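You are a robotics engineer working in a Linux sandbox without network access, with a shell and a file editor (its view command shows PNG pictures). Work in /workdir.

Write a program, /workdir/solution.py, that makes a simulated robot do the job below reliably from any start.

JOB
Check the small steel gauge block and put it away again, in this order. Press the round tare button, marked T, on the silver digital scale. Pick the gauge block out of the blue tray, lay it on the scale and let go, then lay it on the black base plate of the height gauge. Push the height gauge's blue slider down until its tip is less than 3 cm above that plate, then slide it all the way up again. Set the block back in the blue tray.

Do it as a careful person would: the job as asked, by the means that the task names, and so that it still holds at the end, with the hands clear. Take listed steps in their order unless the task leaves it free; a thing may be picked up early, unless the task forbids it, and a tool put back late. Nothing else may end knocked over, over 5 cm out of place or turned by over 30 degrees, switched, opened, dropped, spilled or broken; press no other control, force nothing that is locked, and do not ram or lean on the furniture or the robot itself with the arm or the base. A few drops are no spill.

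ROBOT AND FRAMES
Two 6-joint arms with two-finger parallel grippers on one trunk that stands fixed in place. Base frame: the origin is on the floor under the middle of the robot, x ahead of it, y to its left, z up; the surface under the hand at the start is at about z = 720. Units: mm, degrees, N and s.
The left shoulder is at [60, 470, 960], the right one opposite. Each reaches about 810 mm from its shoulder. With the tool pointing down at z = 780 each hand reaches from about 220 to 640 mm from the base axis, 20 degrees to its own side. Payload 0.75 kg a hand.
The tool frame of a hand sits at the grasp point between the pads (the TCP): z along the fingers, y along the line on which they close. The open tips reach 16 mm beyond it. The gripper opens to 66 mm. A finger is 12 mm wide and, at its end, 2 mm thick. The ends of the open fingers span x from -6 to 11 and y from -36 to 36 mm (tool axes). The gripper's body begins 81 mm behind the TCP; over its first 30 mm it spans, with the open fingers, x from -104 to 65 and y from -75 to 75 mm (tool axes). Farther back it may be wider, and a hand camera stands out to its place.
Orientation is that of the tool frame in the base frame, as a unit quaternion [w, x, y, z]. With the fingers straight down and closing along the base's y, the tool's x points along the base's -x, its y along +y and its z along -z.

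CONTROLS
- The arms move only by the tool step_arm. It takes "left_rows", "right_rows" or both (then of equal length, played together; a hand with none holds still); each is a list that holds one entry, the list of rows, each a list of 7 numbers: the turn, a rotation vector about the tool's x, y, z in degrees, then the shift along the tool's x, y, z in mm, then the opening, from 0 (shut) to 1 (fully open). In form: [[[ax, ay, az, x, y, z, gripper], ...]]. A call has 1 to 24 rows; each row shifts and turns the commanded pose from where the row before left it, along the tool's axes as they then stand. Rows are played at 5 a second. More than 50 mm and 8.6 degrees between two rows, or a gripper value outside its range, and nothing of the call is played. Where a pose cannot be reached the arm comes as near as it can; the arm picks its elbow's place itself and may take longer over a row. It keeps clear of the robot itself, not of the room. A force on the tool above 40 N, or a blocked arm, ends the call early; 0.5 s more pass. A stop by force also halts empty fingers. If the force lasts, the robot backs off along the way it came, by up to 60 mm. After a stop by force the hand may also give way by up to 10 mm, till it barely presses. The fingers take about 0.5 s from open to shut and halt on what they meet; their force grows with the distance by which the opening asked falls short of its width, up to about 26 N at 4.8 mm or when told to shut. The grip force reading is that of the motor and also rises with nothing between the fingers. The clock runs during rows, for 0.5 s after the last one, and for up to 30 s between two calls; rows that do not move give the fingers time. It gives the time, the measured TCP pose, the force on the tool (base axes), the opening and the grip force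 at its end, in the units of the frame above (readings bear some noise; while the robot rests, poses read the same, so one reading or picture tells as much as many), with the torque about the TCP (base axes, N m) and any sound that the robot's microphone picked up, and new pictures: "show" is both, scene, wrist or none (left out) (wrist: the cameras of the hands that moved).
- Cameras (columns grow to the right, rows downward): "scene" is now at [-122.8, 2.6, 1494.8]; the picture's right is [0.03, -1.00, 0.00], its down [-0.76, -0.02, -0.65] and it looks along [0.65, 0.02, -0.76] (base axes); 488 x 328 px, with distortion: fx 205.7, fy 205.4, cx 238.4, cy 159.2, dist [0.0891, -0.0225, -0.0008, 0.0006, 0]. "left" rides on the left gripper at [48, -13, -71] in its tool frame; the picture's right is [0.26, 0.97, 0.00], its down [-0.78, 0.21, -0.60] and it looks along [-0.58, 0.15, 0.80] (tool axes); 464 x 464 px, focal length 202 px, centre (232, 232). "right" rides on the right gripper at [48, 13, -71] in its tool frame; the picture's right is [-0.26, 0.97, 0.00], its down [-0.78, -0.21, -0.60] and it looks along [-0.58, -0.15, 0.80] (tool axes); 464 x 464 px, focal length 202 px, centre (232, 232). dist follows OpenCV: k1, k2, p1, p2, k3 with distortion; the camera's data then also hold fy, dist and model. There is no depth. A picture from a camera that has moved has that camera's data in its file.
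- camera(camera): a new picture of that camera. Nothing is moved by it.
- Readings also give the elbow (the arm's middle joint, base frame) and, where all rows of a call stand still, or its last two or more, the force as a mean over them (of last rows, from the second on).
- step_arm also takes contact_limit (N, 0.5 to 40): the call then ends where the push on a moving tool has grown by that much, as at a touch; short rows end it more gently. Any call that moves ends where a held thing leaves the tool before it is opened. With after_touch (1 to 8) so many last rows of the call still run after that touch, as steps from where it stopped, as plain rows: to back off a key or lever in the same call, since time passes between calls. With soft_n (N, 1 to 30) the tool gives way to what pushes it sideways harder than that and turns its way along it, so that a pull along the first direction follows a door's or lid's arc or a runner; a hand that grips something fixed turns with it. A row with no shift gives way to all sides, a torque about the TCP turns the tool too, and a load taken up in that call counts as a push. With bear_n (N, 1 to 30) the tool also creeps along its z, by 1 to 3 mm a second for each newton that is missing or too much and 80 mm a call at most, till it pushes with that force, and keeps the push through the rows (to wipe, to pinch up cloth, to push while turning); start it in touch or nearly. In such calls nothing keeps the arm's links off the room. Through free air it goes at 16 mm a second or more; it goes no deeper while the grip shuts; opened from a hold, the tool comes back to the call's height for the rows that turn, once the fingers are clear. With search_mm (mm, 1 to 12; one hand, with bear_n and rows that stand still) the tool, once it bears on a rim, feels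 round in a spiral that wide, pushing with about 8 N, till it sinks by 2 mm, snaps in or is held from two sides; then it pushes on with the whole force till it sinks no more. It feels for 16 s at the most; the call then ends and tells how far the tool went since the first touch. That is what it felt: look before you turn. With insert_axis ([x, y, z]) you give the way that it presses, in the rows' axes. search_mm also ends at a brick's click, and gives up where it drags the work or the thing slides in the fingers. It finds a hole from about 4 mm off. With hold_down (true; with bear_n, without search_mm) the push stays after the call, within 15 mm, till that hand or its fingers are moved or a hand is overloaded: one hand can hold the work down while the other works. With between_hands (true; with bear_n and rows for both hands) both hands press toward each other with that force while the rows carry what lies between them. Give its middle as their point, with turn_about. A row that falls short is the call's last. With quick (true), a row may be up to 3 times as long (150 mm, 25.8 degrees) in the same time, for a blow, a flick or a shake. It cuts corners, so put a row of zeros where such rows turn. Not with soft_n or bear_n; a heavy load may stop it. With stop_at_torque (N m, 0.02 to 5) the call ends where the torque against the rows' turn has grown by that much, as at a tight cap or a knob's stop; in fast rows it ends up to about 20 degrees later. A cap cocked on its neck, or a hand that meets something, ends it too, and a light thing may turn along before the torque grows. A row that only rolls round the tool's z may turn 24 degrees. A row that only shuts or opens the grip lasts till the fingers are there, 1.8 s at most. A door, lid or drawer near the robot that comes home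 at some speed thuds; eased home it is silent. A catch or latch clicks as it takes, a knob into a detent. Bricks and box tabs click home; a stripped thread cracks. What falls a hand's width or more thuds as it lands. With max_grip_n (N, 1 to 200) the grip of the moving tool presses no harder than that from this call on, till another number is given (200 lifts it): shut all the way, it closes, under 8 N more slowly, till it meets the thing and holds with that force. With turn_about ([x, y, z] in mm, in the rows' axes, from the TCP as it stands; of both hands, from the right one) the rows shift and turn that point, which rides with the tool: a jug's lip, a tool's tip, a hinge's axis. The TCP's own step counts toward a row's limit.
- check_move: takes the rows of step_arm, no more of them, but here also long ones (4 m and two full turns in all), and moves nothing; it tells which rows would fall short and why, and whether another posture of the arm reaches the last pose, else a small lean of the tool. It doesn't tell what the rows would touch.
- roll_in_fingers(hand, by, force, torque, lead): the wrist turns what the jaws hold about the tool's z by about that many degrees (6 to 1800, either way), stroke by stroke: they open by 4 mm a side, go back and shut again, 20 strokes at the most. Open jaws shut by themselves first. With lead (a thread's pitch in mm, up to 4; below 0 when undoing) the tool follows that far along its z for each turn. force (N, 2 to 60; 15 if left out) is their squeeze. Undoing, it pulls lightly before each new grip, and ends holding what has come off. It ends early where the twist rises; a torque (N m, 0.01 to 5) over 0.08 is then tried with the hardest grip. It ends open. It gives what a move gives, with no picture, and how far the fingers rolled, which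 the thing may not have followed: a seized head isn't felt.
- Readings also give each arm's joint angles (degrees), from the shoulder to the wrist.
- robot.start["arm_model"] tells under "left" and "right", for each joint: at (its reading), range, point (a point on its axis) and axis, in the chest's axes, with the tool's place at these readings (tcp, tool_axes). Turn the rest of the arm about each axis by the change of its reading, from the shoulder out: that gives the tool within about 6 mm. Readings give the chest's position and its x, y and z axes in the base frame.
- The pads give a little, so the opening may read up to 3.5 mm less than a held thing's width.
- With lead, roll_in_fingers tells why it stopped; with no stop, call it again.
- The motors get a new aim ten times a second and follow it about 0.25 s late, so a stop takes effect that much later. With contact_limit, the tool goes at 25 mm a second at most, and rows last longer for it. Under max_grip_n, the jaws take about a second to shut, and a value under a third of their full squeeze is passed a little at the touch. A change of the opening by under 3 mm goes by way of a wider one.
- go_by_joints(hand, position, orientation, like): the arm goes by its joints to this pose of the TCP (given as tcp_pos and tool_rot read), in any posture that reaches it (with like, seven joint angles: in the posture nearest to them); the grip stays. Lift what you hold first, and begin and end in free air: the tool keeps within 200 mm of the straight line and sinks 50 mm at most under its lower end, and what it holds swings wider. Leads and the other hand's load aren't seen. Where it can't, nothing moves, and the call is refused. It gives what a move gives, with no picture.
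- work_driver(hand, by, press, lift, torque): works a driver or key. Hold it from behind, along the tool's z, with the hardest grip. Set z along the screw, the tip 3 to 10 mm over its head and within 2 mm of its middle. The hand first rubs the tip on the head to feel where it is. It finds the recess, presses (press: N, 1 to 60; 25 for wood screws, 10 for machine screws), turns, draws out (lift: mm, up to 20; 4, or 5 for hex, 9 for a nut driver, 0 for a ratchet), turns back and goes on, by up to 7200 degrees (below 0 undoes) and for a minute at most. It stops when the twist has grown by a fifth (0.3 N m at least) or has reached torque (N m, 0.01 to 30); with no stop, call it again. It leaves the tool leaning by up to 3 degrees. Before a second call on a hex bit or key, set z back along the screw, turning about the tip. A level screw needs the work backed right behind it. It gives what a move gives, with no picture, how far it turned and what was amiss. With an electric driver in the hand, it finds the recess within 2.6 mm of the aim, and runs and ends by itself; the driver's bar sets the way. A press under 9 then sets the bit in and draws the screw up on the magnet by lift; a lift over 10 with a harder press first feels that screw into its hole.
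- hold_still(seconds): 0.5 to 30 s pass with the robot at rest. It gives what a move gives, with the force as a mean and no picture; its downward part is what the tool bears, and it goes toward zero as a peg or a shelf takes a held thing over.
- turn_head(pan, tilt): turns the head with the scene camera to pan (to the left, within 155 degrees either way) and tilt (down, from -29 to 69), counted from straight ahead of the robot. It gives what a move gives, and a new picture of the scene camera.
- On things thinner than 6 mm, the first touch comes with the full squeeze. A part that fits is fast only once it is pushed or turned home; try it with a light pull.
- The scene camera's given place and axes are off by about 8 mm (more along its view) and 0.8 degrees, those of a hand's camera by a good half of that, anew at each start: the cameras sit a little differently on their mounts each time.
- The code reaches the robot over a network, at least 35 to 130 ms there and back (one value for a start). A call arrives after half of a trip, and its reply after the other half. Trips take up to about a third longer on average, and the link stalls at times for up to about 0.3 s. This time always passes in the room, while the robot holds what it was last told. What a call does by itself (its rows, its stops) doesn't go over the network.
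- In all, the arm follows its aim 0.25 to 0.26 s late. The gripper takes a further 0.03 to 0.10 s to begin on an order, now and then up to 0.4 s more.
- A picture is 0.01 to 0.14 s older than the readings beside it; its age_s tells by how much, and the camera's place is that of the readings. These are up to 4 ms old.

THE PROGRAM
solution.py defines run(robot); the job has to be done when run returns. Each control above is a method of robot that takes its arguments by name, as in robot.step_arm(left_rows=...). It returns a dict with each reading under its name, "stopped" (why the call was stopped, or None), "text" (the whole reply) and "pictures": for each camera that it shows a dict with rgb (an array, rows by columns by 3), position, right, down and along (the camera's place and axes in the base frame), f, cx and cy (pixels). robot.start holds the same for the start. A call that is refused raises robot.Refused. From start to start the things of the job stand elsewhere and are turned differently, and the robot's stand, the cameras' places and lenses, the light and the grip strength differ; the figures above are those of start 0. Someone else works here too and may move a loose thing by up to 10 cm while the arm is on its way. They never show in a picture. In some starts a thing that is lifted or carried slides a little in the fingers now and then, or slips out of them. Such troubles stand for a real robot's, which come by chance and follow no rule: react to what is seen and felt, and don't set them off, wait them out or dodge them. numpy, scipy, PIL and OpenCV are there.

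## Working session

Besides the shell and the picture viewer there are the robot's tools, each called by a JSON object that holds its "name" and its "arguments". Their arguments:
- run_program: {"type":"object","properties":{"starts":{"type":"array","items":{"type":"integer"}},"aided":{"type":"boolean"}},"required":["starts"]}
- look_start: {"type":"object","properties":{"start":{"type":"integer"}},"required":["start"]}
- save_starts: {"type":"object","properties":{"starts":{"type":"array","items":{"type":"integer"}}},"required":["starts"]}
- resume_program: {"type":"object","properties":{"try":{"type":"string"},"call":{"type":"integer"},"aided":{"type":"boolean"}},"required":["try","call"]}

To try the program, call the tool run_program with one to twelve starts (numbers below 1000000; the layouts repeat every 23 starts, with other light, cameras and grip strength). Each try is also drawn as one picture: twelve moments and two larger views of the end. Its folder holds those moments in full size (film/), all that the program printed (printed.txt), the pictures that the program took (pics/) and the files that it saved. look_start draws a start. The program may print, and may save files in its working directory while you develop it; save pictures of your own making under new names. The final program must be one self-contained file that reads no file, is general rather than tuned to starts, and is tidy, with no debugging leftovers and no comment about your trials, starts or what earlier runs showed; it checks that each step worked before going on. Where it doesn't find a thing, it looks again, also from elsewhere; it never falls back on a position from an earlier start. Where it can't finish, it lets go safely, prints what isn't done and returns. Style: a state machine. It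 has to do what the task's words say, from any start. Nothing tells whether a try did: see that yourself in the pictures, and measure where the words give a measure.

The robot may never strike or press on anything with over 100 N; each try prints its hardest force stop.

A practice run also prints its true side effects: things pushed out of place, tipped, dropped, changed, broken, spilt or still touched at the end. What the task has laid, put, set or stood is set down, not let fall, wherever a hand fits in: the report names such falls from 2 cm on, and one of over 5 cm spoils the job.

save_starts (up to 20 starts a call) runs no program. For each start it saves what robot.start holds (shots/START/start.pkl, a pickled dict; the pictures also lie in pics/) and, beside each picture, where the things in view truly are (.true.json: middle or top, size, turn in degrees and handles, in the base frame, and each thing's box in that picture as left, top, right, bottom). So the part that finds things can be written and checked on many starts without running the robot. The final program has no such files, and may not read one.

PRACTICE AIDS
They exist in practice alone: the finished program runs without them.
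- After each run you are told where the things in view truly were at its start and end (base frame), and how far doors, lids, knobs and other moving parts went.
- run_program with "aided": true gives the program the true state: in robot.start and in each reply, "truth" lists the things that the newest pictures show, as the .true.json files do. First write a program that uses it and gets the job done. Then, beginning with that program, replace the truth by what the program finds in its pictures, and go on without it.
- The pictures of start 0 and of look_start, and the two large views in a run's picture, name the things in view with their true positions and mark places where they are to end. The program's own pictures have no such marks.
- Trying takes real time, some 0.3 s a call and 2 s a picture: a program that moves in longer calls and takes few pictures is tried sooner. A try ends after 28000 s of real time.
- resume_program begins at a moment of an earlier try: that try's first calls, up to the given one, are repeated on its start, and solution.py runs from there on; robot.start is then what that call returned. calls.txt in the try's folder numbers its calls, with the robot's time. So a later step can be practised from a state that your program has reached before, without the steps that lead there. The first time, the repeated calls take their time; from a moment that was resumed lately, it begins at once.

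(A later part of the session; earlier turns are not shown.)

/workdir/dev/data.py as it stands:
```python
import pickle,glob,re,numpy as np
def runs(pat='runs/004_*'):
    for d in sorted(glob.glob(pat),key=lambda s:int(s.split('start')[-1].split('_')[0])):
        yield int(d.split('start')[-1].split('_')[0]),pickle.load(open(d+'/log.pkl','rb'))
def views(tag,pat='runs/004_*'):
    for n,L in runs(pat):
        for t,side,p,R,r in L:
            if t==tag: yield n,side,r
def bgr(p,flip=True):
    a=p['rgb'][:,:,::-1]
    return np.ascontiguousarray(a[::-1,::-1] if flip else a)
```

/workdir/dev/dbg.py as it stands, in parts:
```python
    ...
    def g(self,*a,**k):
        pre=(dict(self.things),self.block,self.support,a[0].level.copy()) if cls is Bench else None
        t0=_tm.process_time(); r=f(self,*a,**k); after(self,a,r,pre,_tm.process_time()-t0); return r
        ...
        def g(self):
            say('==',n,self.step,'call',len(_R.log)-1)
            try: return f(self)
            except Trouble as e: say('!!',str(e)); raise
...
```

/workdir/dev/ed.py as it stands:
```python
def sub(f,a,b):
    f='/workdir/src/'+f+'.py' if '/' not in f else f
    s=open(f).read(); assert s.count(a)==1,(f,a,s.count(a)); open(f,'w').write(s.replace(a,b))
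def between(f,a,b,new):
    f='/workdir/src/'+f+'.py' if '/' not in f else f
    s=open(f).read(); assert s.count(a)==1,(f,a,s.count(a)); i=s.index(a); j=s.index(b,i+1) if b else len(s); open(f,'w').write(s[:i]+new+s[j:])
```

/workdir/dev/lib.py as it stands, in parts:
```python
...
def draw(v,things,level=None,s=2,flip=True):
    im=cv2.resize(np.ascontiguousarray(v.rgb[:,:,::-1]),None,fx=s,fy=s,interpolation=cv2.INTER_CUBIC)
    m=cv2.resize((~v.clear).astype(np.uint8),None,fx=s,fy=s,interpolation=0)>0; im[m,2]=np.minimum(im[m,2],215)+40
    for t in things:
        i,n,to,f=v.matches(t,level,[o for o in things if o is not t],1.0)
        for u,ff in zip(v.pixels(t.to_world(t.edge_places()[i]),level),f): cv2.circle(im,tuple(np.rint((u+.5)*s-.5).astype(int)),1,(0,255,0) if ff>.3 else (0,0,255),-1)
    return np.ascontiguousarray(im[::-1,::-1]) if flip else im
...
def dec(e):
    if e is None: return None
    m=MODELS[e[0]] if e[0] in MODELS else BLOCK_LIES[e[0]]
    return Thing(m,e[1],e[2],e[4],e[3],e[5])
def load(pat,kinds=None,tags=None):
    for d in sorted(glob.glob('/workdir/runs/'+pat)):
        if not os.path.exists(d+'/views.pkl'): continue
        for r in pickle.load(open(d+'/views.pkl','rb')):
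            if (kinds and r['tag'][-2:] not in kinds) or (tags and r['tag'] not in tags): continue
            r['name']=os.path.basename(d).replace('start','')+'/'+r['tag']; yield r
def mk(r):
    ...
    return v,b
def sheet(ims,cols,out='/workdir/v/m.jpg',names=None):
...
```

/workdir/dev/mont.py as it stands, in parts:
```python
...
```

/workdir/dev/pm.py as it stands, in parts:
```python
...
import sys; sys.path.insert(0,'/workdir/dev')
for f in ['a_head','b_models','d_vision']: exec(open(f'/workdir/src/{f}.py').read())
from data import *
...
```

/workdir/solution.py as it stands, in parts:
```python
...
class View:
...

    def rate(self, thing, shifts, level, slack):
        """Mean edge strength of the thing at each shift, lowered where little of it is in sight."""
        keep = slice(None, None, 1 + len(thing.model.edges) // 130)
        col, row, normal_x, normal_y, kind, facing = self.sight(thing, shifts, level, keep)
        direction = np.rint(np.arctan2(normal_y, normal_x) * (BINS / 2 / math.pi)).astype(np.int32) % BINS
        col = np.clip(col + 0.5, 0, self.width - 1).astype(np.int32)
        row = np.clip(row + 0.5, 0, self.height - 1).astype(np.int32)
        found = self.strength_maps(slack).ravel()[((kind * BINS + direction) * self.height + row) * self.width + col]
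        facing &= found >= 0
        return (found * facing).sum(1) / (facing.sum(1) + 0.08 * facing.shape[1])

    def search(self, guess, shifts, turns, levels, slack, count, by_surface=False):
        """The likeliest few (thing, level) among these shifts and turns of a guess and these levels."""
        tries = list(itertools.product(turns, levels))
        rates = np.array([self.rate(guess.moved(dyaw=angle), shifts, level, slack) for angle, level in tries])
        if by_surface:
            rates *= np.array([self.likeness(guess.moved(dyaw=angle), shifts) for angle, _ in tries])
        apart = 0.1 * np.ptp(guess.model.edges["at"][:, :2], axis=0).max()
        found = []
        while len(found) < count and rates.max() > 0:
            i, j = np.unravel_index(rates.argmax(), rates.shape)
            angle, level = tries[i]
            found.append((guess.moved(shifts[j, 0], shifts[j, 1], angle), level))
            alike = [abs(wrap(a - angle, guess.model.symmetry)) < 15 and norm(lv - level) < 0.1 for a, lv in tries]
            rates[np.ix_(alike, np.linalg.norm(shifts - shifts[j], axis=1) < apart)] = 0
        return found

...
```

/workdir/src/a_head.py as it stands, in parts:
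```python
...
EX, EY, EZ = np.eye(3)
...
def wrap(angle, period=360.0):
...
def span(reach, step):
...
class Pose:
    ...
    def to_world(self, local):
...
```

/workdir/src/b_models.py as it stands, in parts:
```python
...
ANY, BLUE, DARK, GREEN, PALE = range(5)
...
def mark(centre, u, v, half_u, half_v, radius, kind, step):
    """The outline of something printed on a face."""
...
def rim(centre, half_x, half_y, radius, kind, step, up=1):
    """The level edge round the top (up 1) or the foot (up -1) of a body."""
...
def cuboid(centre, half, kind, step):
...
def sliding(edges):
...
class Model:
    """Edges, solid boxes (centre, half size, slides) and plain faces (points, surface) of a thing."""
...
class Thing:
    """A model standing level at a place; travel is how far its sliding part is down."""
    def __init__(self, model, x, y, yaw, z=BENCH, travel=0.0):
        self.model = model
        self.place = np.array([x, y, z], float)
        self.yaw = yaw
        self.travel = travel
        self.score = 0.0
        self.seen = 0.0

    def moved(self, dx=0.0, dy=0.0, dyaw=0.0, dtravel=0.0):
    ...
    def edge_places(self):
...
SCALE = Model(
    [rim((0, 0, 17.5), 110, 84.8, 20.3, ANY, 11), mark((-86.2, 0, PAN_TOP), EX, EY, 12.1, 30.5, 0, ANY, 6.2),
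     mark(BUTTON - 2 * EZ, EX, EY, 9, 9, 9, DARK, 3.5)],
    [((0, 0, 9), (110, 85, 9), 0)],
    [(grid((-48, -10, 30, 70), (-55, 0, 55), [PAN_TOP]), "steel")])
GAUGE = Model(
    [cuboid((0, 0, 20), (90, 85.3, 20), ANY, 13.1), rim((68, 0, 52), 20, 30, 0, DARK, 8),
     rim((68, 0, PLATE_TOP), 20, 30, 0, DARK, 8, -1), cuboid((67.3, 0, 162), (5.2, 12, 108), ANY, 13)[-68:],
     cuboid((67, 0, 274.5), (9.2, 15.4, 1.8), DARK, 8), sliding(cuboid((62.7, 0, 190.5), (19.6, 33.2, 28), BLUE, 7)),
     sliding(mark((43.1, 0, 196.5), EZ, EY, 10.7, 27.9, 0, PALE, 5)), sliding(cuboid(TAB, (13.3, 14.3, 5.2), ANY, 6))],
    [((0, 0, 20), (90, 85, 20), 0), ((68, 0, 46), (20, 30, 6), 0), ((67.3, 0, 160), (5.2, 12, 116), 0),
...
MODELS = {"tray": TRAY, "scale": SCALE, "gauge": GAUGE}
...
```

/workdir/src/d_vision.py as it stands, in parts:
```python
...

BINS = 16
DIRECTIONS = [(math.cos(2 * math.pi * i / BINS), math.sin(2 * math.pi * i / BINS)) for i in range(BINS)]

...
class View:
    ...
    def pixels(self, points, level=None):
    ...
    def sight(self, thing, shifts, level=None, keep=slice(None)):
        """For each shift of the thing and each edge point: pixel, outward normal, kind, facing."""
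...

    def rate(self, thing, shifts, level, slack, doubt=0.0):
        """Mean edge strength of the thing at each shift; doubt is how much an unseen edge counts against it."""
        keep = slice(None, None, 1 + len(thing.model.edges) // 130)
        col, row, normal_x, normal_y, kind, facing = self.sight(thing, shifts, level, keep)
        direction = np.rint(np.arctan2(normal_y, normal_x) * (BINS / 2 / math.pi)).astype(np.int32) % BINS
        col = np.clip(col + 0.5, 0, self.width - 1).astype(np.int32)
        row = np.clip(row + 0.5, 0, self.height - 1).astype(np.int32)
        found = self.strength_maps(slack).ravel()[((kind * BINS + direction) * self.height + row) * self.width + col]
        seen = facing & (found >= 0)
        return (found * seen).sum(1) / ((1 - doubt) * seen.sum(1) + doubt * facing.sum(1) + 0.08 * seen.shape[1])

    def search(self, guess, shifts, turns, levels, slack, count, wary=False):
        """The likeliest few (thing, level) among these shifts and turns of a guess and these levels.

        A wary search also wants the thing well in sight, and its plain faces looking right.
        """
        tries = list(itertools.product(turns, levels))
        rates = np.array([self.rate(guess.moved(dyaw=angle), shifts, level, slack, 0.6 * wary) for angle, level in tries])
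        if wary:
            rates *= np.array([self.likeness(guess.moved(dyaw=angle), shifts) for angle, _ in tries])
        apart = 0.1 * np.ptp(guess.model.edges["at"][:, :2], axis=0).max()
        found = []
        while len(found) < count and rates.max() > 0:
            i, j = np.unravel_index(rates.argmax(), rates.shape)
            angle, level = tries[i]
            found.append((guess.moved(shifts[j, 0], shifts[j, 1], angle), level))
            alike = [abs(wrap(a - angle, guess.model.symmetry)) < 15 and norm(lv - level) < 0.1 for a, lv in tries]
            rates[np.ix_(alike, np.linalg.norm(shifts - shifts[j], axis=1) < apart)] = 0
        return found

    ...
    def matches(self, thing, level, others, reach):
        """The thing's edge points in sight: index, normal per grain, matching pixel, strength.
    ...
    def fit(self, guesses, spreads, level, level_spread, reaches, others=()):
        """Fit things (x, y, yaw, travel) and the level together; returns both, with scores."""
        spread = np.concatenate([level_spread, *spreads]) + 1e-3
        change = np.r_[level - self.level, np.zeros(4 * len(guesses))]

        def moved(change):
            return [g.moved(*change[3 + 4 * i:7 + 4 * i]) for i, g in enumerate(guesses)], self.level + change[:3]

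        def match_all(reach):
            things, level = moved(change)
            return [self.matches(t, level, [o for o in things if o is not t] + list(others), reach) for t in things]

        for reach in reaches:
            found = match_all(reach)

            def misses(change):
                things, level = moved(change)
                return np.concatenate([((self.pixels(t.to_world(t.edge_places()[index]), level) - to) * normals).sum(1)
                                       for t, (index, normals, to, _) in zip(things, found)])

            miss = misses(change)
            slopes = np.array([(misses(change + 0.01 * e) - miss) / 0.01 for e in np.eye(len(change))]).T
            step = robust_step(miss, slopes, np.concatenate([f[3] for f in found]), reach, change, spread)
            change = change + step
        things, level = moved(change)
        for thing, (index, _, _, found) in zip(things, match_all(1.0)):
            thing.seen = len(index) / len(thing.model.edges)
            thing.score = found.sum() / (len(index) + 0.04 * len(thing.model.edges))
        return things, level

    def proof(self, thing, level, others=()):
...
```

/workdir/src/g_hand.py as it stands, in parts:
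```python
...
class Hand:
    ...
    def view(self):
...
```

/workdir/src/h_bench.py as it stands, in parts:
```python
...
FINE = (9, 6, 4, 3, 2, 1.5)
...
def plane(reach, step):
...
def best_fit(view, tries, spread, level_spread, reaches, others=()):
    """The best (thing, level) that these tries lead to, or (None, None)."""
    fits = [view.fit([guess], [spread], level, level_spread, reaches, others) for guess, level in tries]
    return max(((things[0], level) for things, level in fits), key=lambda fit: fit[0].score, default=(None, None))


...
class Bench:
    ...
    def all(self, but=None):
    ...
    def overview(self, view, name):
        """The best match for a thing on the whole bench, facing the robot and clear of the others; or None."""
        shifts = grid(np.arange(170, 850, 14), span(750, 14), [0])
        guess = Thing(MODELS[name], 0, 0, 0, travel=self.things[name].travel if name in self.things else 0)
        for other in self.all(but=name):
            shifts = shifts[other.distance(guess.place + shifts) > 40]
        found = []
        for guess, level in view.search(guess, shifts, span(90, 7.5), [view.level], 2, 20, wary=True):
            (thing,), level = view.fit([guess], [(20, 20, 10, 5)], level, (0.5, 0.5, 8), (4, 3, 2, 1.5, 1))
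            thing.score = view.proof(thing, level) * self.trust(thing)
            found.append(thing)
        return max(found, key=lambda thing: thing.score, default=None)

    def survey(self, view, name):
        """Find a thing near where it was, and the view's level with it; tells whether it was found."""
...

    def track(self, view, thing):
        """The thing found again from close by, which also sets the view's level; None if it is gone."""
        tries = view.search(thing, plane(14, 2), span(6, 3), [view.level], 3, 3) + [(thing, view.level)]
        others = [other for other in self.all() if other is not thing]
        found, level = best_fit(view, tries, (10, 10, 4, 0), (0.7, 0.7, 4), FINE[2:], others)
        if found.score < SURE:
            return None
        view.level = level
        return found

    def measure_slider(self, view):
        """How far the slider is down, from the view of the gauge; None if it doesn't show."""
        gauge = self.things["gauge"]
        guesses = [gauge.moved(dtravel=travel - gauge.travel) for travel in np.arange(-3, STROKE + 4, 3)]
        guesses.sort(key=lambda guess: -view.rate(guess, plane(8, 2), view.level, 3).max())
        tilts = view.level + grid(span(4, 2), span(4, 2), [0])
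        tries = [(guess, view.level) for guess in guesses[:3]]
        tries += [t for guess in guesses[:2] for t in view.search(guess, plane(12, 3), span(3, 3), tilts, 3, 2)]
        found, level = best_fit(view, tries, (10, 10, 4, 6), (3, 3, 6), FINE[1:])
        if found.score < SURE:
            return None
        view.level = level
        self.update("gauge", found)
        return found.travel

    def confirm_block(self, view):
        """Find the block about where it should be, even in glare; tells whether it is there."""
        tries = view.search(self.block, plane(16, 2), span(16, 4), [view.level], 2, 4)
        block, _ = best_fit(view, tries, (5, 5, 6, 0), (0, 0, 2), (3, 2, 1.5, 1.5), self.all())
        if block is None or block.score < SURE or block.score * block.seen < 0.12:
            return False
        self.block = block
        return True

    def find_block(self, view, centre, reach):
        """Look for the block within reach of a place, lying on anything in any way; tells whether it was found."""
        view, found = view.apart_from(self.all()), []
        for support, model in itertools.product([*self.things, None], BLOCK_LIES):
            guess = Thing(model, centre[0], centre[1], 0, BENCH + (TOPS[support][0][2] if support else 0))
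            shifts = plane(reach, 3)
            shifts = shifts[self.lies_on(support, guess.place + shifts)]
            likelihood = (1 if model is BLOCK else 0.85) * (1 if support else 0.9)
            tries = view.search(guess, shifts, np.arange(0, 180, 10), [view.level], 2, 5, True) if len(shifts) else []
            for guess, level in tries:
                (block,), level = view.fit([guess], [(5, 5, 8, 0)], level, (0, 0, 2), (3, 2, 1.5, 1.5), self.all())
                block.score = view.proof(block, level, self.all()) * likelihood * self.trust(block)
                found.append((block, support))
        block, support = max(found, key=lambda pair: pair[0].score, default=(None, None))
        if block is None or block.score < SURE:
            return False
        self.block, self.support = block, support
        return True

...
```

View /workdir/v/m.jpg

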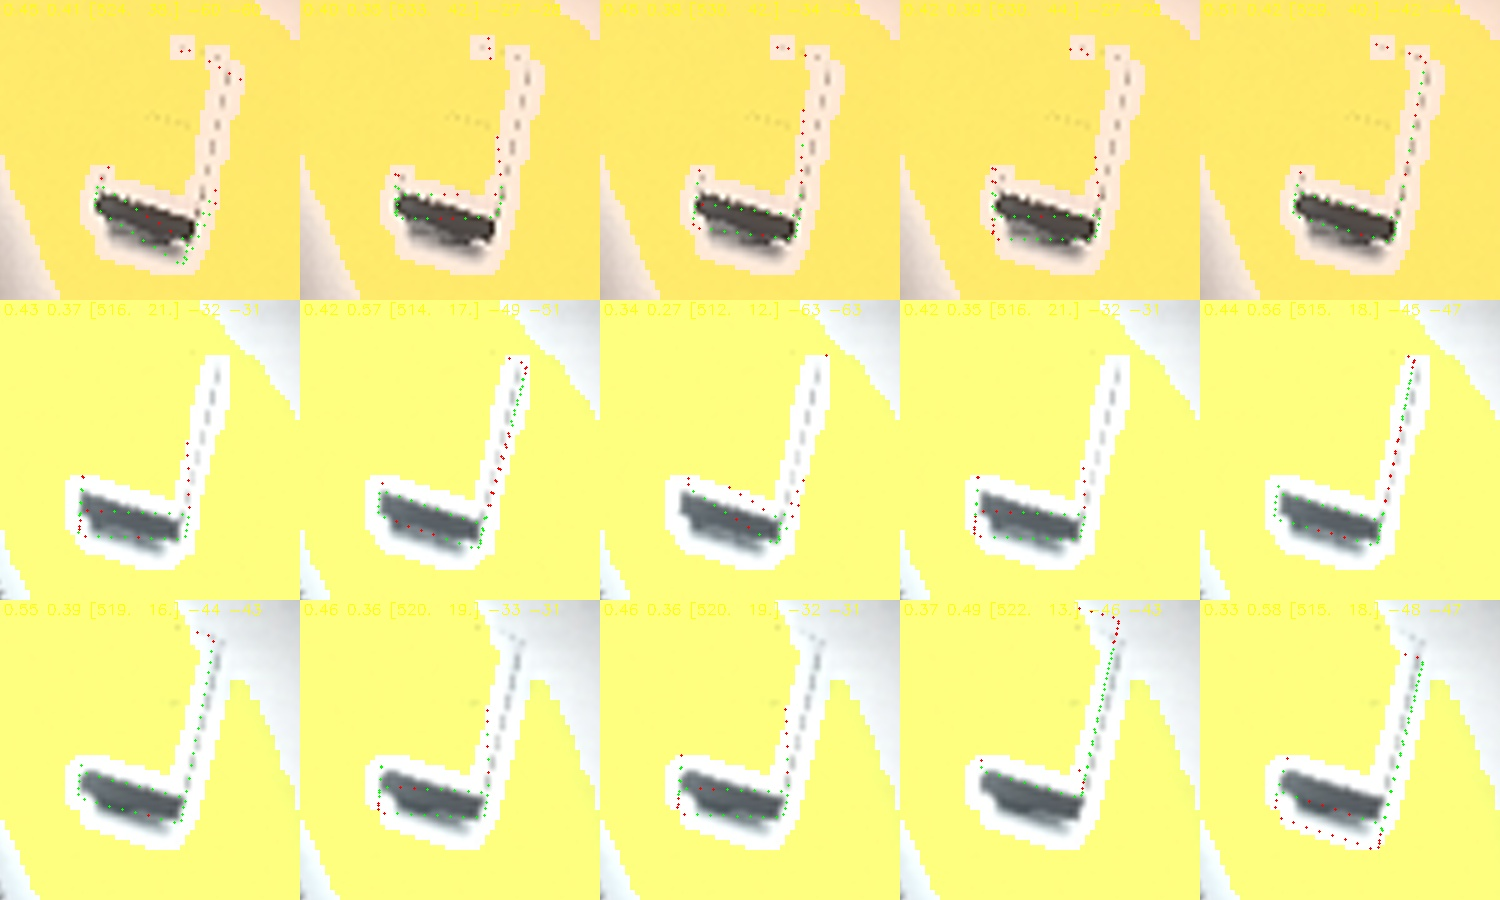

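```bash
cd /workdir; export OMP_NUM_THREADS=1; python - <<'E'
import sys; sys.path.insert(0,'dev')
from ed import *
sub('d_vision','''    def rate(self, thing, shifts, level, slack, doubt=0.0):
        """Mean edge strength of the thing at each shift; doubt is how much an unseen edge counts against it."""''','''    def rate(self, thing, shifts, level, slack):
        """Mean edge strength of the thing at each shift, lowered where some of it is out of sight."""''')
sub('d_vision','((1 - doubt) * seen.sum(1) + doubt * facing.sum(1) + 0.08 * seen.shape[1])','(0.4 * seen.sum(1) + 0.6 * facing.sum(1) + 0.08 * seen.shape[1])')
between('d_vision','    def search(self','            rates *=','''    def search(self, guess, shifts, turns, levels, slack, count, by_surface=False):
        """The likeliest few (thing, level) among these shifts and turns of a guess and these levels."""
        tries = list(itertools.product(turns, levels))
        rates = np.array([self.rate(guess.moved(dyaw=angle), shifts, level, slack) for angle, level in tries])
        if by_surface:
''')
sub('d_vision','''            thing.score = found.sum() / (len(index) + 0.04 * len(thing.model.edges))
''','''            thing.score = found.sum() / (len(index) + 0.04 * len(thing.model.edges))
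            thing.evidence = (found - CHANCE).sum() / len(thing.model.edges)
''')
sub('d_vision','BINS = 16\n','CHANCE = 0.2\nBINS = 16\n')
sub('b_models','''        self.score = 0.0
        self.seen = 0.0
''','''        self.score = self.seen = self.evidence = 0.0
''')
sub('h_bench','''    return max(((things[0], level) for things, level in fits), key=lambda fit: fit[0].score, default=(None, None))''','''    return max(((things[0], level) for things, level in fits), key=lambda fit: fit[0].evidence, default=(None, None))''')
sub('h_bench','2, 20, wary=True)','2, 20, by_surface=True)')
sub('h_bench','[view.level], 2, 5, True) if','[view.level], 2, 5) if')
between('h_bench','    def confirm_block(self','    def find_block(self','')
between('h_bench','    def track(self','    def measure_slider(self','''    def track(self, view, thing):
        """The thing found again about where it was, which also sets the view's level; None if it is gone."""
        tries = view.search(thing, plane(16, 2), span(12, 4), [view.level], 2, 4) + [(thing, view.level)]
        others = [other for other in self.all() if other is not thing]
        found, level = best_fit(view, tries, (8, 8, 5, 0), (0.7, 0.7, 4), FINE[2:], others)
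        if found.score < 0.34 or found.evidence < 0.07:
            return None
        view.level = level
        return found

''')
E
cat > dev/t8.py <<'E'
from lib import *
last=None
part=int(sys.argv[1]); i=0
for r in load('0*',['fb','tr']):
    key=(r['name'].split('/')[0],r['call'])
    if key==last: continue
    last=key
    if r['name'].startswith(('007','008','009','010','011')): continue
    if r['name'][:6] in('013_0/','013_2/') and int(r['tag'][:2])>22: continue
    i+=1
    if i%2!=part: continue
    v,b=mk(r)
    t=b.block
    if r['tag'][-2:]=='tr' and r['args'][0][0] in MODELS: t=b.things[r['args'][0][0]]
    if t is None: continue
    f=b.track(v,t)
    old=dec(r['result'])
    print(r['name'],'scale*' if t.model is SCALE else r['support'],None if f is None else (round(float(f.score),2),round(f.seen,2),round(float(f.evidence),2),(f.place-t.place)[:2].round(1).tolist(),round(f.yaw-t.yaw)),'old',old and ((old.place-t.place)[:2].round(1).tolist(),round(wrap(old.yaw-t.yaw,180))),flush=True)
E
(python dev/t8.py 0 > /tmp/o0 &  python dev/t8.py 1 > /tmp/o1; wait); sort /tmp/o0 /tmp/o1
```

```text
006_0/05tr scale* (0.7, 0.55, 0.3, [-0.7, -1.2], 0) old ([-0.7, -1.2], 0)
006_0/06tr scale* (0.67, 0.35, 0.19, [0.5, -0.7], 0) old ([0.5, -0.7], 0)
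006_0/07tr scale* (0.68, 0.29, 0.17, [0.7, -0.5], 0) old ([0.7, -0.5], 0)
006_0/11fb tray (0.67, 0.75, 0.38, [-1.9, 1.5], 2) old ([-1.7, 1.7], 2)
006_0/12tr tray (0.7, 0.75, 0.41, [1.1, -1.0], -1) old ([1.1, -1.0], -1)
006_0/13tr tray (0.64, 0.75, 0.36, [-0.1, 0.3], 0) old ([-0.1, 0.3], 0)
006_0/16fb scale (0.52, 0.59, 0.21, [2.9, -3.4], -4) old None
006_0/21fb scale (0.43, 0.75, 0.19, [-15.6, 5.3], 1) old None
006_10/05tr scale* (0.77, 0.52, 0.33, [1.1, -0.1], 0) old ([1.1, -0.0], 0)
006_10/06tr scale* (0.74, 0.42, 0.26, [-0.0, 0.2], 0) old ([-0.0, 0.2], 0)
006_10/07tr scale* (0.65, 0.33, 0.18, [0.2, -0.4], 0) old ([0.3, -0.4], 0)
006_10/11fb tray (0.75, 0.75, 0.45, [-0.5, -1.2], 0) old ([-0.4, -1.3], 1)
006_10/12tr tray (0.76, 0.75, 0.45, [1.1, -2.3], 0) old ([1.1, -2.4], 0)
006_10/13tr tray (0.76, 0.75, 0.45, [0.8, 0.4], 0) old ([0.9, 0.4], 0)
006_10/16fb scale (0.71, 0.75, 0.41, [0.4, -1.7], -1) old ([0.5, -1.8], -1)
006_10/18fb scale (0.6, 0.75, 0.32, [-0.2, 0.6], 1) old ([0.2, 0.6], 2)
006_10/19tr scale (0.64, 0.75, 0.35, [-0.9, 0.0], -2) old ([-0.8, -0.1], -2)
006_10/20tr scale (0.67, 0.75, 0.38, [0.4, 0.0], 1) old ([0.4, 0.0], 1)
006_10/25fb gauge (0.76, 0.75, 0.45, [0.9, 1.4], 0) old ([1.1, 2.6], 0)
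006_10/33fb gauge (0.79, 0.75, 0.47, [0.4, -0.6], 0) old ([0.3, -0.7], 0)
006_10/34tr gauge (0.79, 0.75, 0.47, [0.3, 1.4], 0) old ([0.3, 1.4], 0)
006_10/35tr gauge (0.75, 0.75, 0.44, [0.2, -0.0], 0) old ([0.2, -0.0], 0)
006_10/38fb tray (0.73, 0.58, 0.33, [1.2, -3.6], 2) old ([0.9, -4.0], 2)
006_5/07tr scale* (0.67, 0.63, 0.33, [-1.7, 1.9], 0) old ([-1.7, 1.9], 0)
006_5/08tr scale* (0.63, 0.55, 0.26, [-0.4, -0.2], 0) old ([-0.4, -0.2], 0)
006_5/10tr scale* (0.69, 0.44, 0.24, [3.2, 1.7], 0) old ([3.2, 1.7], 0)
006_5/11tr scale* (0.66, 0.3, 0.17, [0.3, -0.3], 0) old ([0.3, -0.3], 0)
006_5/13tr scale* (0.67, 0.54, 0.28, [1.6, 0.9], 0) old ([1.6, 0.9], 0)
006_5/14tr scale* (0.69, 0.37, 0.21, [0.1, -0.4], 0) old ([0.1, -0.4], 0)
006_5/16tr scale* (0.67, 0.54, 0.28, [2.0, 0.5], 0) old ([2.0, 0.5], 0)
006_5/17tr scale* (0.69, 0.36, 0.2, [0.2, -0.7], 0) old ([0.2, -0.7], 0)
006_5/19tr scale* (0.67, 0.54, 0.28, [0.8, 0.9], 0) old ([0.8, 0.9], 0)
006_5/20tr scale* (0.68, 0.34, 0.19, [0.1, -0.3], 0) old ([0.1, -0.3], 0)
006_5/22tr scale* (0.67, 0.54, 0.28, [1.2, 0.7], 0) old ([1.2, 0.7], 0)
006_5/23tr scale* (0.69, 0.37, 0.21, [0.5, -0.6], 0) old ([0.5, -0.6], 0)
006_5/25tr scale* (0.67, 0.54, 0.29, [1.8, 0.9], 0) old ([1.9, 0.9], 0)
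006_5/26tr scale* (0.69, 0.37, 0.21, [0.2, -0.6], 0) old ([0.2, -0.6], 0)
013_0/05tr scale* (0.7, 0.55, 0.3, [-0.3, -1.6], 0) old ([-0.3, -1.6], 0)
013_0/06tr scale* (0.65, 0.31, 0.17, [0.1, 0.1], 0) old ([0.1, 0.1], 0)
013_0/10fb tray (0.68, 0.75, 0.39, [-2.1, 1.6], 1) old ([-1.7, 1.9], 1)
013_0/11tr tray (0.7, 0.75, 0.41, [0.5, -1.0], 0) old ([0.5, -1.0], 0)
013_0/12tr tray (0.66, 0.75, 0.37, [0.3, 0.4], 0) old ([0.3, 0.4], 0)
013_0/15fb scale (0.44, 0.56, 0.15, [0.1, -0.2], 2) old None
013_0/18fb scale (0.55, 0.75, 0.29, [0.0, -6.2], -3) old ([-0.6, -7.2], 0)
013_0/19tr scale (0.53, 0.75, 0.27, [-0.7, -3.5], 0) old ([-0.7, -3.5], 0)
013_0/20tr scale (0.61, 0.75, 0.33, [-0.2, 10.2], 1) old ([-0.0, 0.1], 1)
013_0/22fb scale (0.59, 0.75, 0.32, [0.2, 2.4], 0) old ([0.3, 2.7], 0)
013_2/05tr scale* (0.72, 0.58, 0.33, [1.1, -0.9], 0) old ([1.1, -0.9], 0)
013_2/06tr scale* (0.64, 0.33, 0.17, [0.2, 0.0], 0) old ([0.2, 0.0], 0)
013_2/10fb tray (0.7, 0.58, 0.31, [-2.1, 1.2], 0) old ([-2.0, 1.0], 0)
013_2/11tr tray (0.73, 0.75, 0.42, [-0.4, 2.3], 0) old ([-0.4, 2.3], 0)
013_2/12tr tray (0.68, 0.58, 0.31, [-0.3, 0.4], 0) old ([-0.3, 0.4], 0)
013_2/15fb scale (0.51, 0.42, 0.15, [0.1, -2.8], 3) old None
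013_2/18fb scale (0.54, 0.75, 0.28, [-0.6, -9.8], -1) old ([-0.6, -9.5], -1)
013_2/19tr scale (0.57, 0.58, 0.24, [3.8, -0.7], 2) old ([3.0, -0.4], 0)
013_2/20tr scale (0.48, 0.58, 0.18, [0.9, 9.9], 1) old ([0.0, -2.7], 1)
013_2/22fb scale (0.57, 0.58, 0.24, [-1.7, 2.7], 4) old ([-1.7, 7.0], 4)
013_20/05tr scale* (0.66, 0.49, 0.25, [2.3, -0.5], 0) old ([2.3, -0.5], 0)
013_20/06tr scale* (0.66, 0.4, 0.21, [0.5, -0.0], 0) old ([0.5, -0.0], 0)
013_20/10fb tray (0.69, 0.58, 0.31, [-0.6, 1.3], 0) old ([-0.3, 1.3], 1)
013_20/11tr tray (0.74, 0.75, 0.44, [-1.2, 1.3], -1) old ([-1.2, 1.3], -1)
013_20/12tr tray (0.73, 0.75, 0.43, [-0.1, -0.2], 0) old ([-0.1, -0.2], 0)
013_20/15fb scale (0.71, 0.58, 0.33, [-2.2, -3.3], 1) old ([-2.3, -3.2], 1)
013_20/17fb scale (0.59, 0.61, 0.26, [-1.1, -0.4], -1) old ([-1.1, -0.5], -1)
013_20/18tr scale (0.59, 0.69, 0.29, [2.8, 1.3], 3) old ([2.7, 1.3], 3)
013_20/19tr scale (0.63, 0.69, 0.33, [0.1, -0.6], 0) old ([0.1, -0.6], 0)
013_20/22fb gauge (0.74, 0.75, 0.43, [-2.7, 1.5], 0) old ([-3.5, 2.2], 0)
013_5/07tr scale* (0.67, 0.64, 0.33, [-1.4, 1.7], 0) old ([-1.4, 1.7], 0)
013_5/08tr scale* (0.63, 0.56, 0.27, [-1.2, -0.0], 0) old ([-1.2, -0.0], 0)
013_5/12fb tray (0.74, 0.75, 0.43, [-1.3, 0.7], 0) old ([-1.0, 0.1], -1)
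013_5/13tr tray (0.73, 0.75, 0.42, [-4.8, 1.9], 1) old ([-5.0, 2.1], 1)
013_5/14tr tray (0.73, 0.75, 0.43, [-1.5, 1.7], 0) old ([-1.4, 1.4], 0)
013_5/17fb scale (0.54, 0.75, 0.28, [-3.7, -2.2], -3) old ([-4.1, -1.3], 0)
013_5/19fb scale (0.54, 0.75, 0.27, [0.3, -0.8], -3) old ([-0.2, 0.0], 0)
013_5/20tr scale (0.67, 0.75, 0.38, [-0.7, 0.1], 0) old ([-0.7, 0.1], 0)
013_5/21tr scale (0.63, 0.75, 0.35, [0.1, -0.2], 0) old ([0.1, -0.2], 0)
013_5/24fb gauge (0.73, 0.75, 0.42, [3.6, 4.6], 1) old ([4.4, 5.2], 1)
```

```bash
cd /workdir; export OMP_NUM_THREADS=1; cat > dev/t10.py <<'E'
from lib import *
ims=[];N=[]
for pat,tags in (('013_start5',['26sl','27sl','28sl','29sl']),('013_start20',['24sl','25sl','26sl','27sl'])):
  for r in load(pat,tags=tags):
    v,b=mk(r); t=b.measure_slider(v); g=b.things['gauge']
    print(r['name'],t,round(g.score,2),round(g.seen,2),g.place.round(1),round(g.yaw,1),r['level'].round(1),v.level.round(1))
    if t is None: g=g.moved(dtravel=80-g.travel)
    ims.append(cv2.resize(draw(v,[g]),None,fx=.5,fy=.5,interpolation=cv2.INTER_AREA) if 0 else draw(v,[g])[130:800,130:800]); N.append(r['name'])
sheet([ims[i] for i in (1,2,3,5,6,7)],3,names=[N[i] for i in (1,2,3,5,6,7)])
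E
python dev/t10.py
```

```text
013_5/26sl 1.2417400348273966 0.56 0.55 [ 660.4 -229.5  720. ] 318.7 [ 0.5 -1.1  7.3] [ 0.5 -1.4  5.1]
013_5/27sl 0.20908761014603927 0.53 0.47 [ 656.5 -232.6  720. ] 319.3 [ 0.5 -1.4  5.1] [ 0.3 -0.5  6.1]
013_5/28sl 1.03309216635469 0.53 0.42 [ 658.6 -233.8  720. ] 318.7 [ 0.3 -0.5  6.1] [ 0.2 -1.4  5.5]
013_5/29sl 74.62847051842542 0.46 0.36 [ 659.4 -235.4  720. ] 317.9 [ 0.4 -1.7  4.4] [ 1.  -2.7  4.4]
013_20/24sl 1.0072733106302367 0.55 0.58 [487.1 297.8 720. ] 358.6 [-2.1  0.4  1.4] [-1.8 -0.  -0.7]
013_20/25sl 0.40065764582694996 0.55 0.55 [488.3 300.3 720. ] 358.3 [-1.8 -0.  -0.7] [-1.5 -0.7 -0.7]
013_20/26sl -0.37910136944340656 0.53 0.52 [487.  299.4 720. ] 358.4 [-2.1 -0.1 -0.9] [-1.9 -0.4  0.3]
013_20/27sl 77.87488464194713 0.51 0.43 [484.8 298.7 720. ] 357.9 [-2.  -0.4 -2.1] [-1.2 -1.5 -5. ]
```

View /workdir/v/m.jpg

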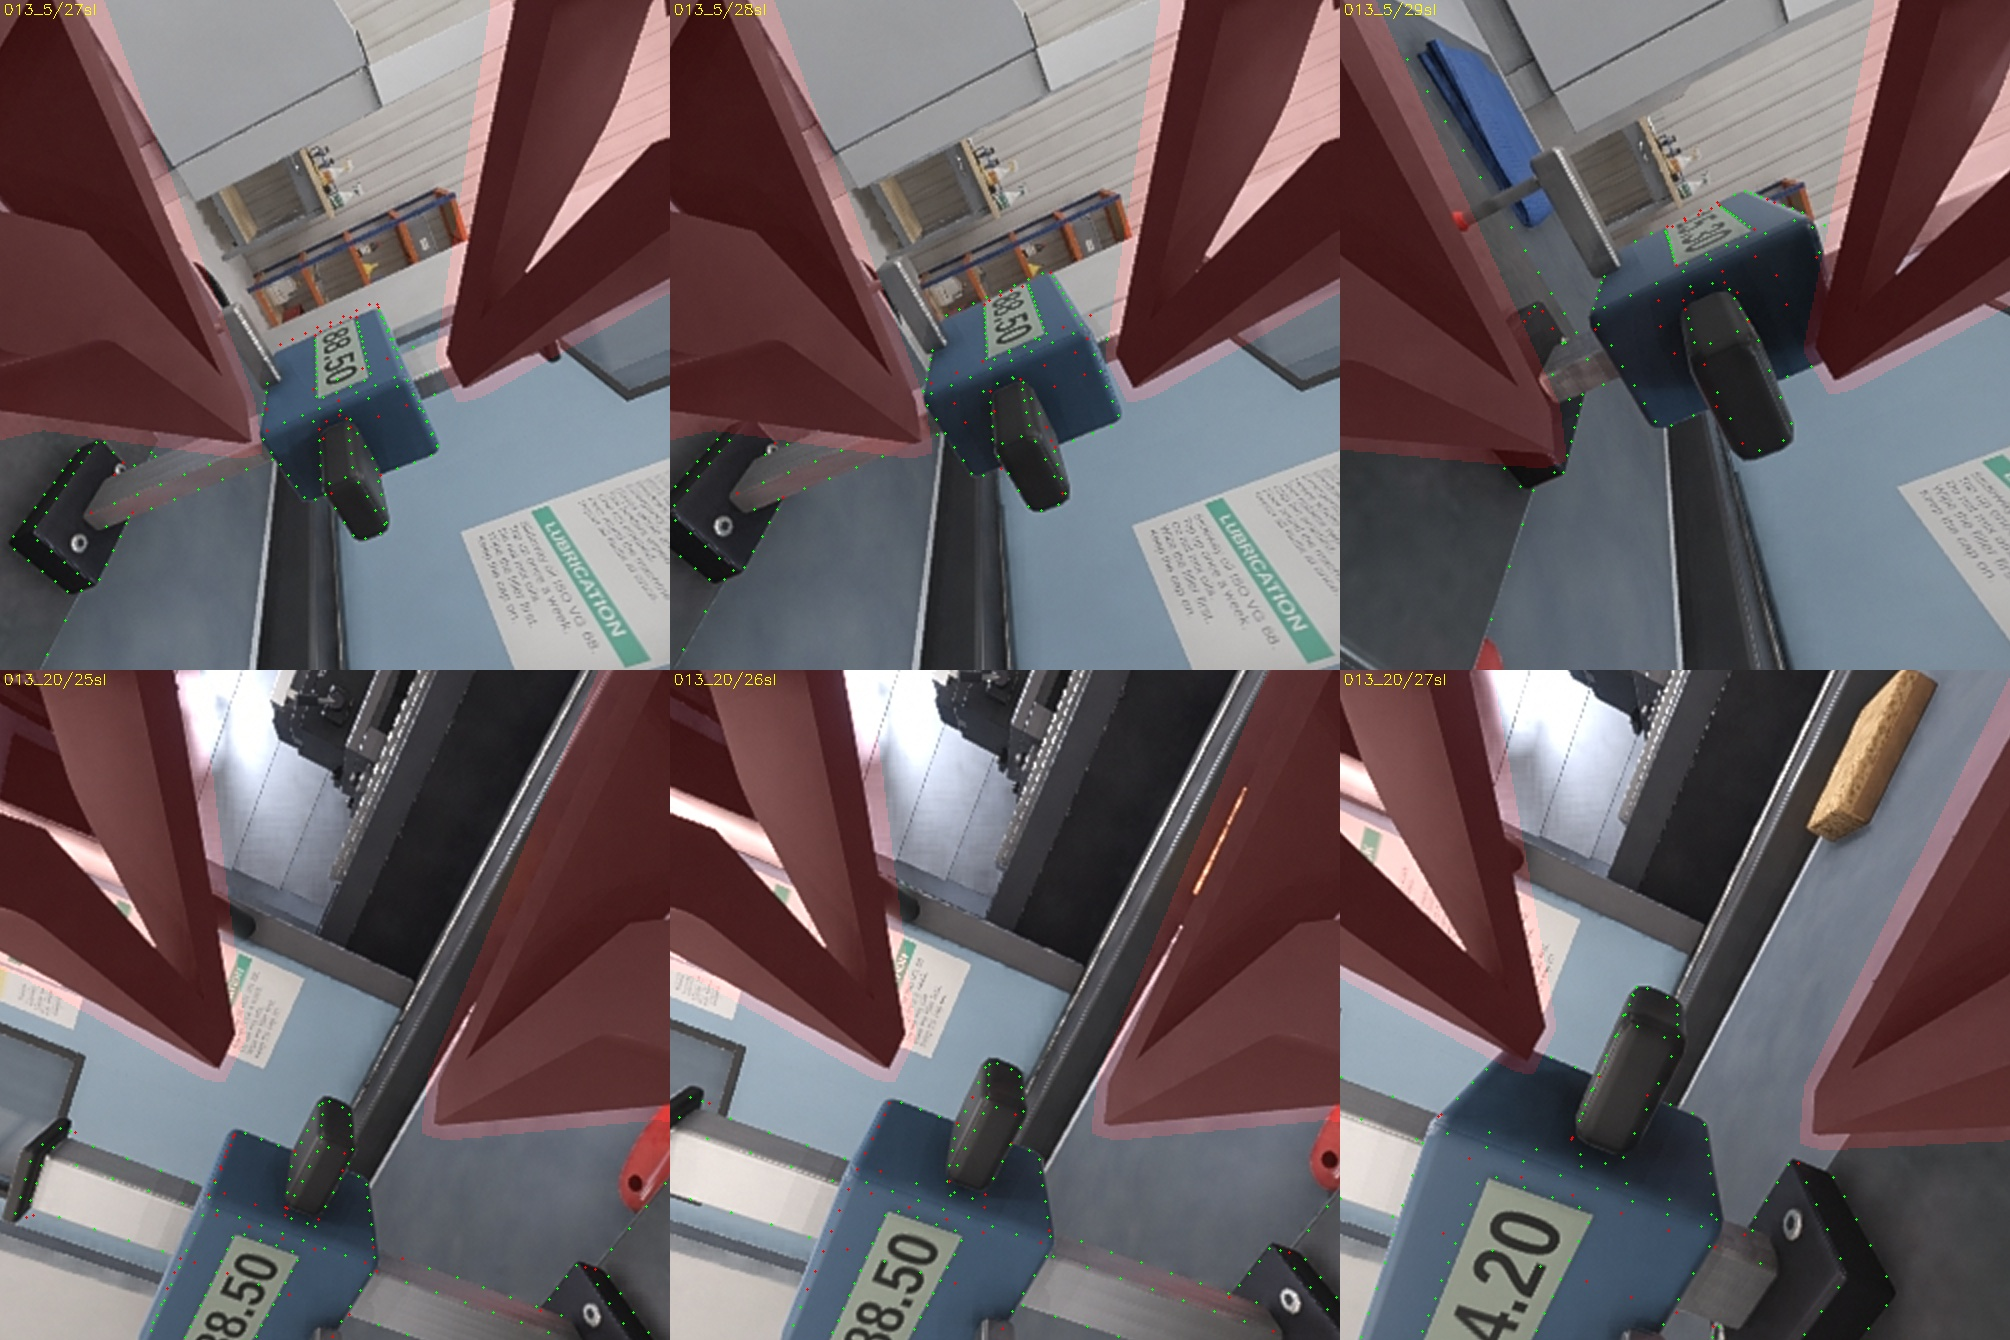

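```bash
cd /workdir; export OMP_NUM_THREADS=1; cat > dev/ba3.py <<'E'
from lib import *
P0=dict(fx=68,fhx=20,fhy=30,fz=52,cx=67.3,chx=5.2,chy=12,kx=67,kz=274.5,khx=9.2,khy=15.4,khz=1.8,
 sx=62.7,sy=0,sz=190.5,shx=19.6,shy=33.2,shz=28,lx=43.1,ly=0,lz=196.5,lhz=10.7,lhy=27.9,tx=61.5,ty=-49,tz=189.5,thx=13.3,thy=14.3,thz=5.2,phx=90,phy=85.3)
K=list(P0); 
def build(p):
    p=dict(zip(K,p)); g=lambda *n:tuple(p[k] if isinstance(k,str) else k for k in n)
    def cub(c,h,h0,kind,step):
        e=cuboid((0,0,0),h0,kind,step); e['at']=e['at']*np.divide(h,h0)+c; return e
    def rm(c,h,h0,*a):
        e=rim((0,0,0),*h0,0,*a); e['at']=e['at']*[h[0]/h0[0],h[1]/h0[1],1]+c; return e
    l=mark((0,0,0),EZ,EY,10.7,27.9,0,PALE,5); l['at']=l['at']*[1,p['lhy']/27.9,p['lhz']/10.7]+g('lx','ly','lz')
    return Model([cub((0,0,20),g('phx','phy',20),(90,85.3,20),ANY,13.1),rm(g('fx',0,'fz'),g('fhx','fhy'),(20,30),DARK,8),rm(g('fx',0,40),g('fhx','fhy'),(20,30),DARK,8,-1),
      cub(g('cx',0,162),g('chx','chy',108),(5.2,12,108),ANY,13)[-68:],cub(g('kx',0,'kz'),g('khx','khy','khz'),(9.2,15.4,1.8),DARK,8),
      sliding(cub(g('sx','sy','sz'),g('shx','shy','shz'),(19.6,33.2,28),BLUE,7)),sliding(l),sliding(cub(g('tx','ty','tz'),g('thx','thy','thz'),(13.3,14.3,5.2),ANY,6))],GAUGE.boxes,GAUGE.faces,error=1.0)
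p=np.array([P0[k] for k in K],float); p0=p.copy()
V=[]
for r in load(sys.argv[1],['sl','sv']):
    if r['tag'][-2:]=='sv' and r['args'][0]!='gauge': continue
    if r['result'] is None and r['tag'][-2:]=='sv': continue
    v,b=mk(r)
    if r['tag'][-2:]=='sl': ok=b.measure_slider(v) is not None
    else: ok=b.survey(v,'gauge')
    g=b.things['gauge']
    if not ok or g.score<0.44: continue
    v.strengths=None; v.maps={}
    if g.travel<4: g.travel=1.5
    V.append([r['name'],v,g,v.level.copy(),b.all(but='gauge')])
print(len(V))
for it,reach in enumerate((4,3,3,2,2,1.5,1.5)):
    M=build(p); dM=[build(p+0.05*e) for e in np.eye(len(p))]
    A=np.diag(np.full(len(p),1/4.**2)); A[-1,-1]=A[-2,-2]=1/0.3**2; bb=A@(p-p0); S=[]
    for w in V:
        n,v,g,lv,oth=w
        g=Thing(M,*g.place[:2],g.yaw,travel=g.travel)
        (g,),lv=v.fit([g],[(10,10,4,0 if g.travel==1.5 or abs(g.travel-1.5)<.1 else 6)],lv,(4,4,10),(reach,reach),oth); w[2:4]=g,lv; S.append(g.score)
        idx,nm,to,f=v.matches(g,lv,oth,reach)
        def miss(m,d):
            t=Thing(m,g.place[0]+d[3],g.place[1]+d[4],g.yaw+d[5],travel=g.travel+d[6])
            return ((v.pixels(t.to_world(t.edge_places()[idx]),lv+d[:3])-to)*nm).sum(1)
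        z=np.zeros(7); m0=miss(M,z)
        Jp=np.array([(miss(m,z)-m0)/.05 for m in dM]).T; Jv=np.array([(miss(M,.01*e)-m0)/.01 for e in np.eye(7)]).T
        W=f/(1+(m0/(0.5*reach+.2))**2)**2
        H=Jv.T@(Jv*W[:,None])+np.diag(np.array([4,4,10,10,10,4,.01 if abs(g.travel-1.5)<.1 else 6.])**-2); C=Jp.T@(Jv*W[:,None]); Hi=np.linalg.inv(H)
        A+=Jp.T@(Jp*W[:,None])-C@Hi@C.T; bb+=Jp.T@(W*m0)
    p-=np.linalg.solve(A,bb); print(it,np.mean(S).round(3),np.min(S).round(2))
print({k:(P0[k],round(float(x),1)) for k,x in zip(K,p)})
for n,v,g,lv,_ in V: print(n,round(g.score,2),g.place[:2].round(1),round(g.yaw,1),round(g.travel,1),lv.round(1)) if n[-2:]=='sl' else 0
E
python dev/ba3.py '0*'
```

```text
25
0 0.555 0.47
1 0.425 0.29
2 0.159 0.11
3 0.371 0.23
4 0.421 0.21
5 0.188 0.12
6 0.295 0.09
{'fx': (68, 68.9), 'fhx': (20, 20.2), 'fhy': (30, 30.3), 'fz': (52, 52.1), 'cx': (67.3, 69.7), 'chx': (5.2, 5.0), 'chy': (12, 11.7), 'kx': (67, 72.0), 'kz': (274.5, 272.6), 'khx': (9.2, 7.3), 'khy': (15.4, 14.9), 'khz': (1.8, 1.9), 'sx': (62.7, 65.6), 'sy': (0, -0.2), 'sz': (190.5, 186.5), 'shx': (19.6, 18.2), 'shy': (33.2, 34.1), 'shz': (28, 27.8), 'lx': (43.1, 46.0), 'ly': (0, 0.2), 'lz': (196.5, 193.9), 'lhz': (10.7, 9.0), 'lhy': (27.9, 28.4), 'tx': (61.5, 62.8), 'ty': (-49, -51.1), 'tz': (189.5, 186.0), 'thx': (13.3, 12.8), 'thy': (14.3, 14.1), 'thz': (5.2, 5.5), 'phx': (90, 90.4), 'phy': (85.3, 85.9)}
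006_10/27sl 0.13 [315.2 522.5] 45.9 1.5 [ 0.8 -2.1  8.6]
006_10/28sl 0.32 [316.1 519.2] 46.6 1.5 [ 3.3 -0.7 -5.6]
006_10/29sl 0.33 [315.7 516.1] 45.1 1.5 [ 1.5 -0.5 -3.2]
006_10/30sl 0.26 [317.7 511.9] 46.5 72.9 [ 0.8 -0.4 -1.8]
006_10/31sl 0.09 [314.1 525.2] 48.1 1.5 [ 2.6 -0.9  2.6]
013_20/24sl 0.35 [487.8 301.3] 358.3 1.5 [-0.5 -0.3 -6.2]
013_20/25sl 0.32 [486.8 301.4] 357.6 1.5 [-0.9 -0.4 -4.3]
013_20/26sl 0.14 [490.2 305.7] 359.1 1.5 [-0.1 -0.9  2.4]
013_20/27sl 0.4 [483.1 297.5] 358.6 74.6 [-1.3 -0.9 -5.2]
013_5/26sl 0.18 [ 670.2 -228.1] 318.6 1.5 [-0.9 -3.1 10.3]
013_5/27sl 0.13 [ 663.4 -229.5] 319.6 1.5 [-0.6 -2.  10.4]
013_5/28sl 0.16 [ 660.9 -231.6] 322.3 1.5 [ 0.8 -2.4  9.7]
013_5/29sl 0.28 [ 658.7 -234.1] 316.4 71.1 [ 1.5 -2.4  3.6]
```

```bash
cd /workdir; export OMP_NUM_THREADS=1; sed -i 's/bb+=Jp.T@(W\*m0)/bb+=Jp.T@(W*m0)-C@Hi@(Jv.T@(W*m0))/' dev/ba3.py; python dev/ba3.py '0*'
```

```text
25
0 0.555 0.47
1 0.572 0.47
2 0.575 0.48
3 0.577 0.49
4 0.578 0.49
5 0.578 0.48
6 0.579 0.48
{'fx': (68, 67.7), 'fhx': (20, 20.2), 'fhy': (30, 28.7), 'fz': (52, 52.7), 'cx': (67.3, 66.3), 'chx': (5.2, 5.2), 'chy': (12, 11.9), 'kx': (67, 66.2), 'kz': (274.5, 277.2), 'khx': (9.2, 10.1), 'khy': (15.4, 15.9), 'khz': (1.8, 1.8), 'sx': (62.7, 62.0), 'sy': (0, -0.2), 'sz': (190.5, 193.0), 'shx': (19.6, 19.1), 'shy': (33.2, 32.8), 'shz': (28, 29.0), 'lx': (43.1, 41.4), 'ly': (0, -0.3), 'lz': (196.5, 198.8), 'lhz': (10.7, 10.4), 'lhy': (27.9, 27.7), 'tx': (61.5, 61.7), 'ty': (-49, -50.1), 'tz': (189.5, 191.9), 'thx': (13.3, 13.1), 'thy': (14.3, 13.5), 'thz': (5.2, 6.2), 'phx': (90, 90.1), 'phy': (85.3, 85.0)}
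006_10/27sl 0.58 [316.6 519.2] 45.5 1.5 [ 0.8 -0.9  4. ]
006_10/28sl 0.59 [317.  519.2] 45.5 1.5 [ 0.6 -0.8  4.1]
006_10/29sl 0.59 [317.5 518.9] 45.5 1.5 [ 0.7 -0.8  3.9]
006_10/30sl 0.58 [318.1 518.4] 45.3 75.8 [ 0.7 -0.9  2.4]
006_10/31sl 0.57 [316.5 520.5] 45.3 1.5 [ 1.6 -0.8  1. ]
013_20/24sl 0.57 [488.4 297.8] 358.6 1.5 [-1.9 -0.   1.1]
013_20/25sl 0.59 [487.7 298.8] 358.3 1.5 [-1.8 -0.4  0.2]
013_20/26sl 0.59 [487.2 298.9] 358.3 1.5 [-1.8 -0.4 -0. ]
013_20/27sl 0.56 [486.9 299.7] 357.8 77.3 [-1.5 -0.6 -1.7]
013_5/26sl 0.57 [ 663.5 -229.8] 318.6 1.5 [ 0.5 -1.8  6.4]
013_5/27sl 0.57 [ 661.  -232.4] 318.7 1.5 [ 0.5 -1.6  6.2]
013_5/28sl 0.55 [ 660.5 -233.5] 318.8 1.5 [ 0.6 -1.8  6.5]
013_5/29sl 0.48 [ 659.6 -236.2] 318.3 76.3 [ 0.6 -2.3  5.7]
```

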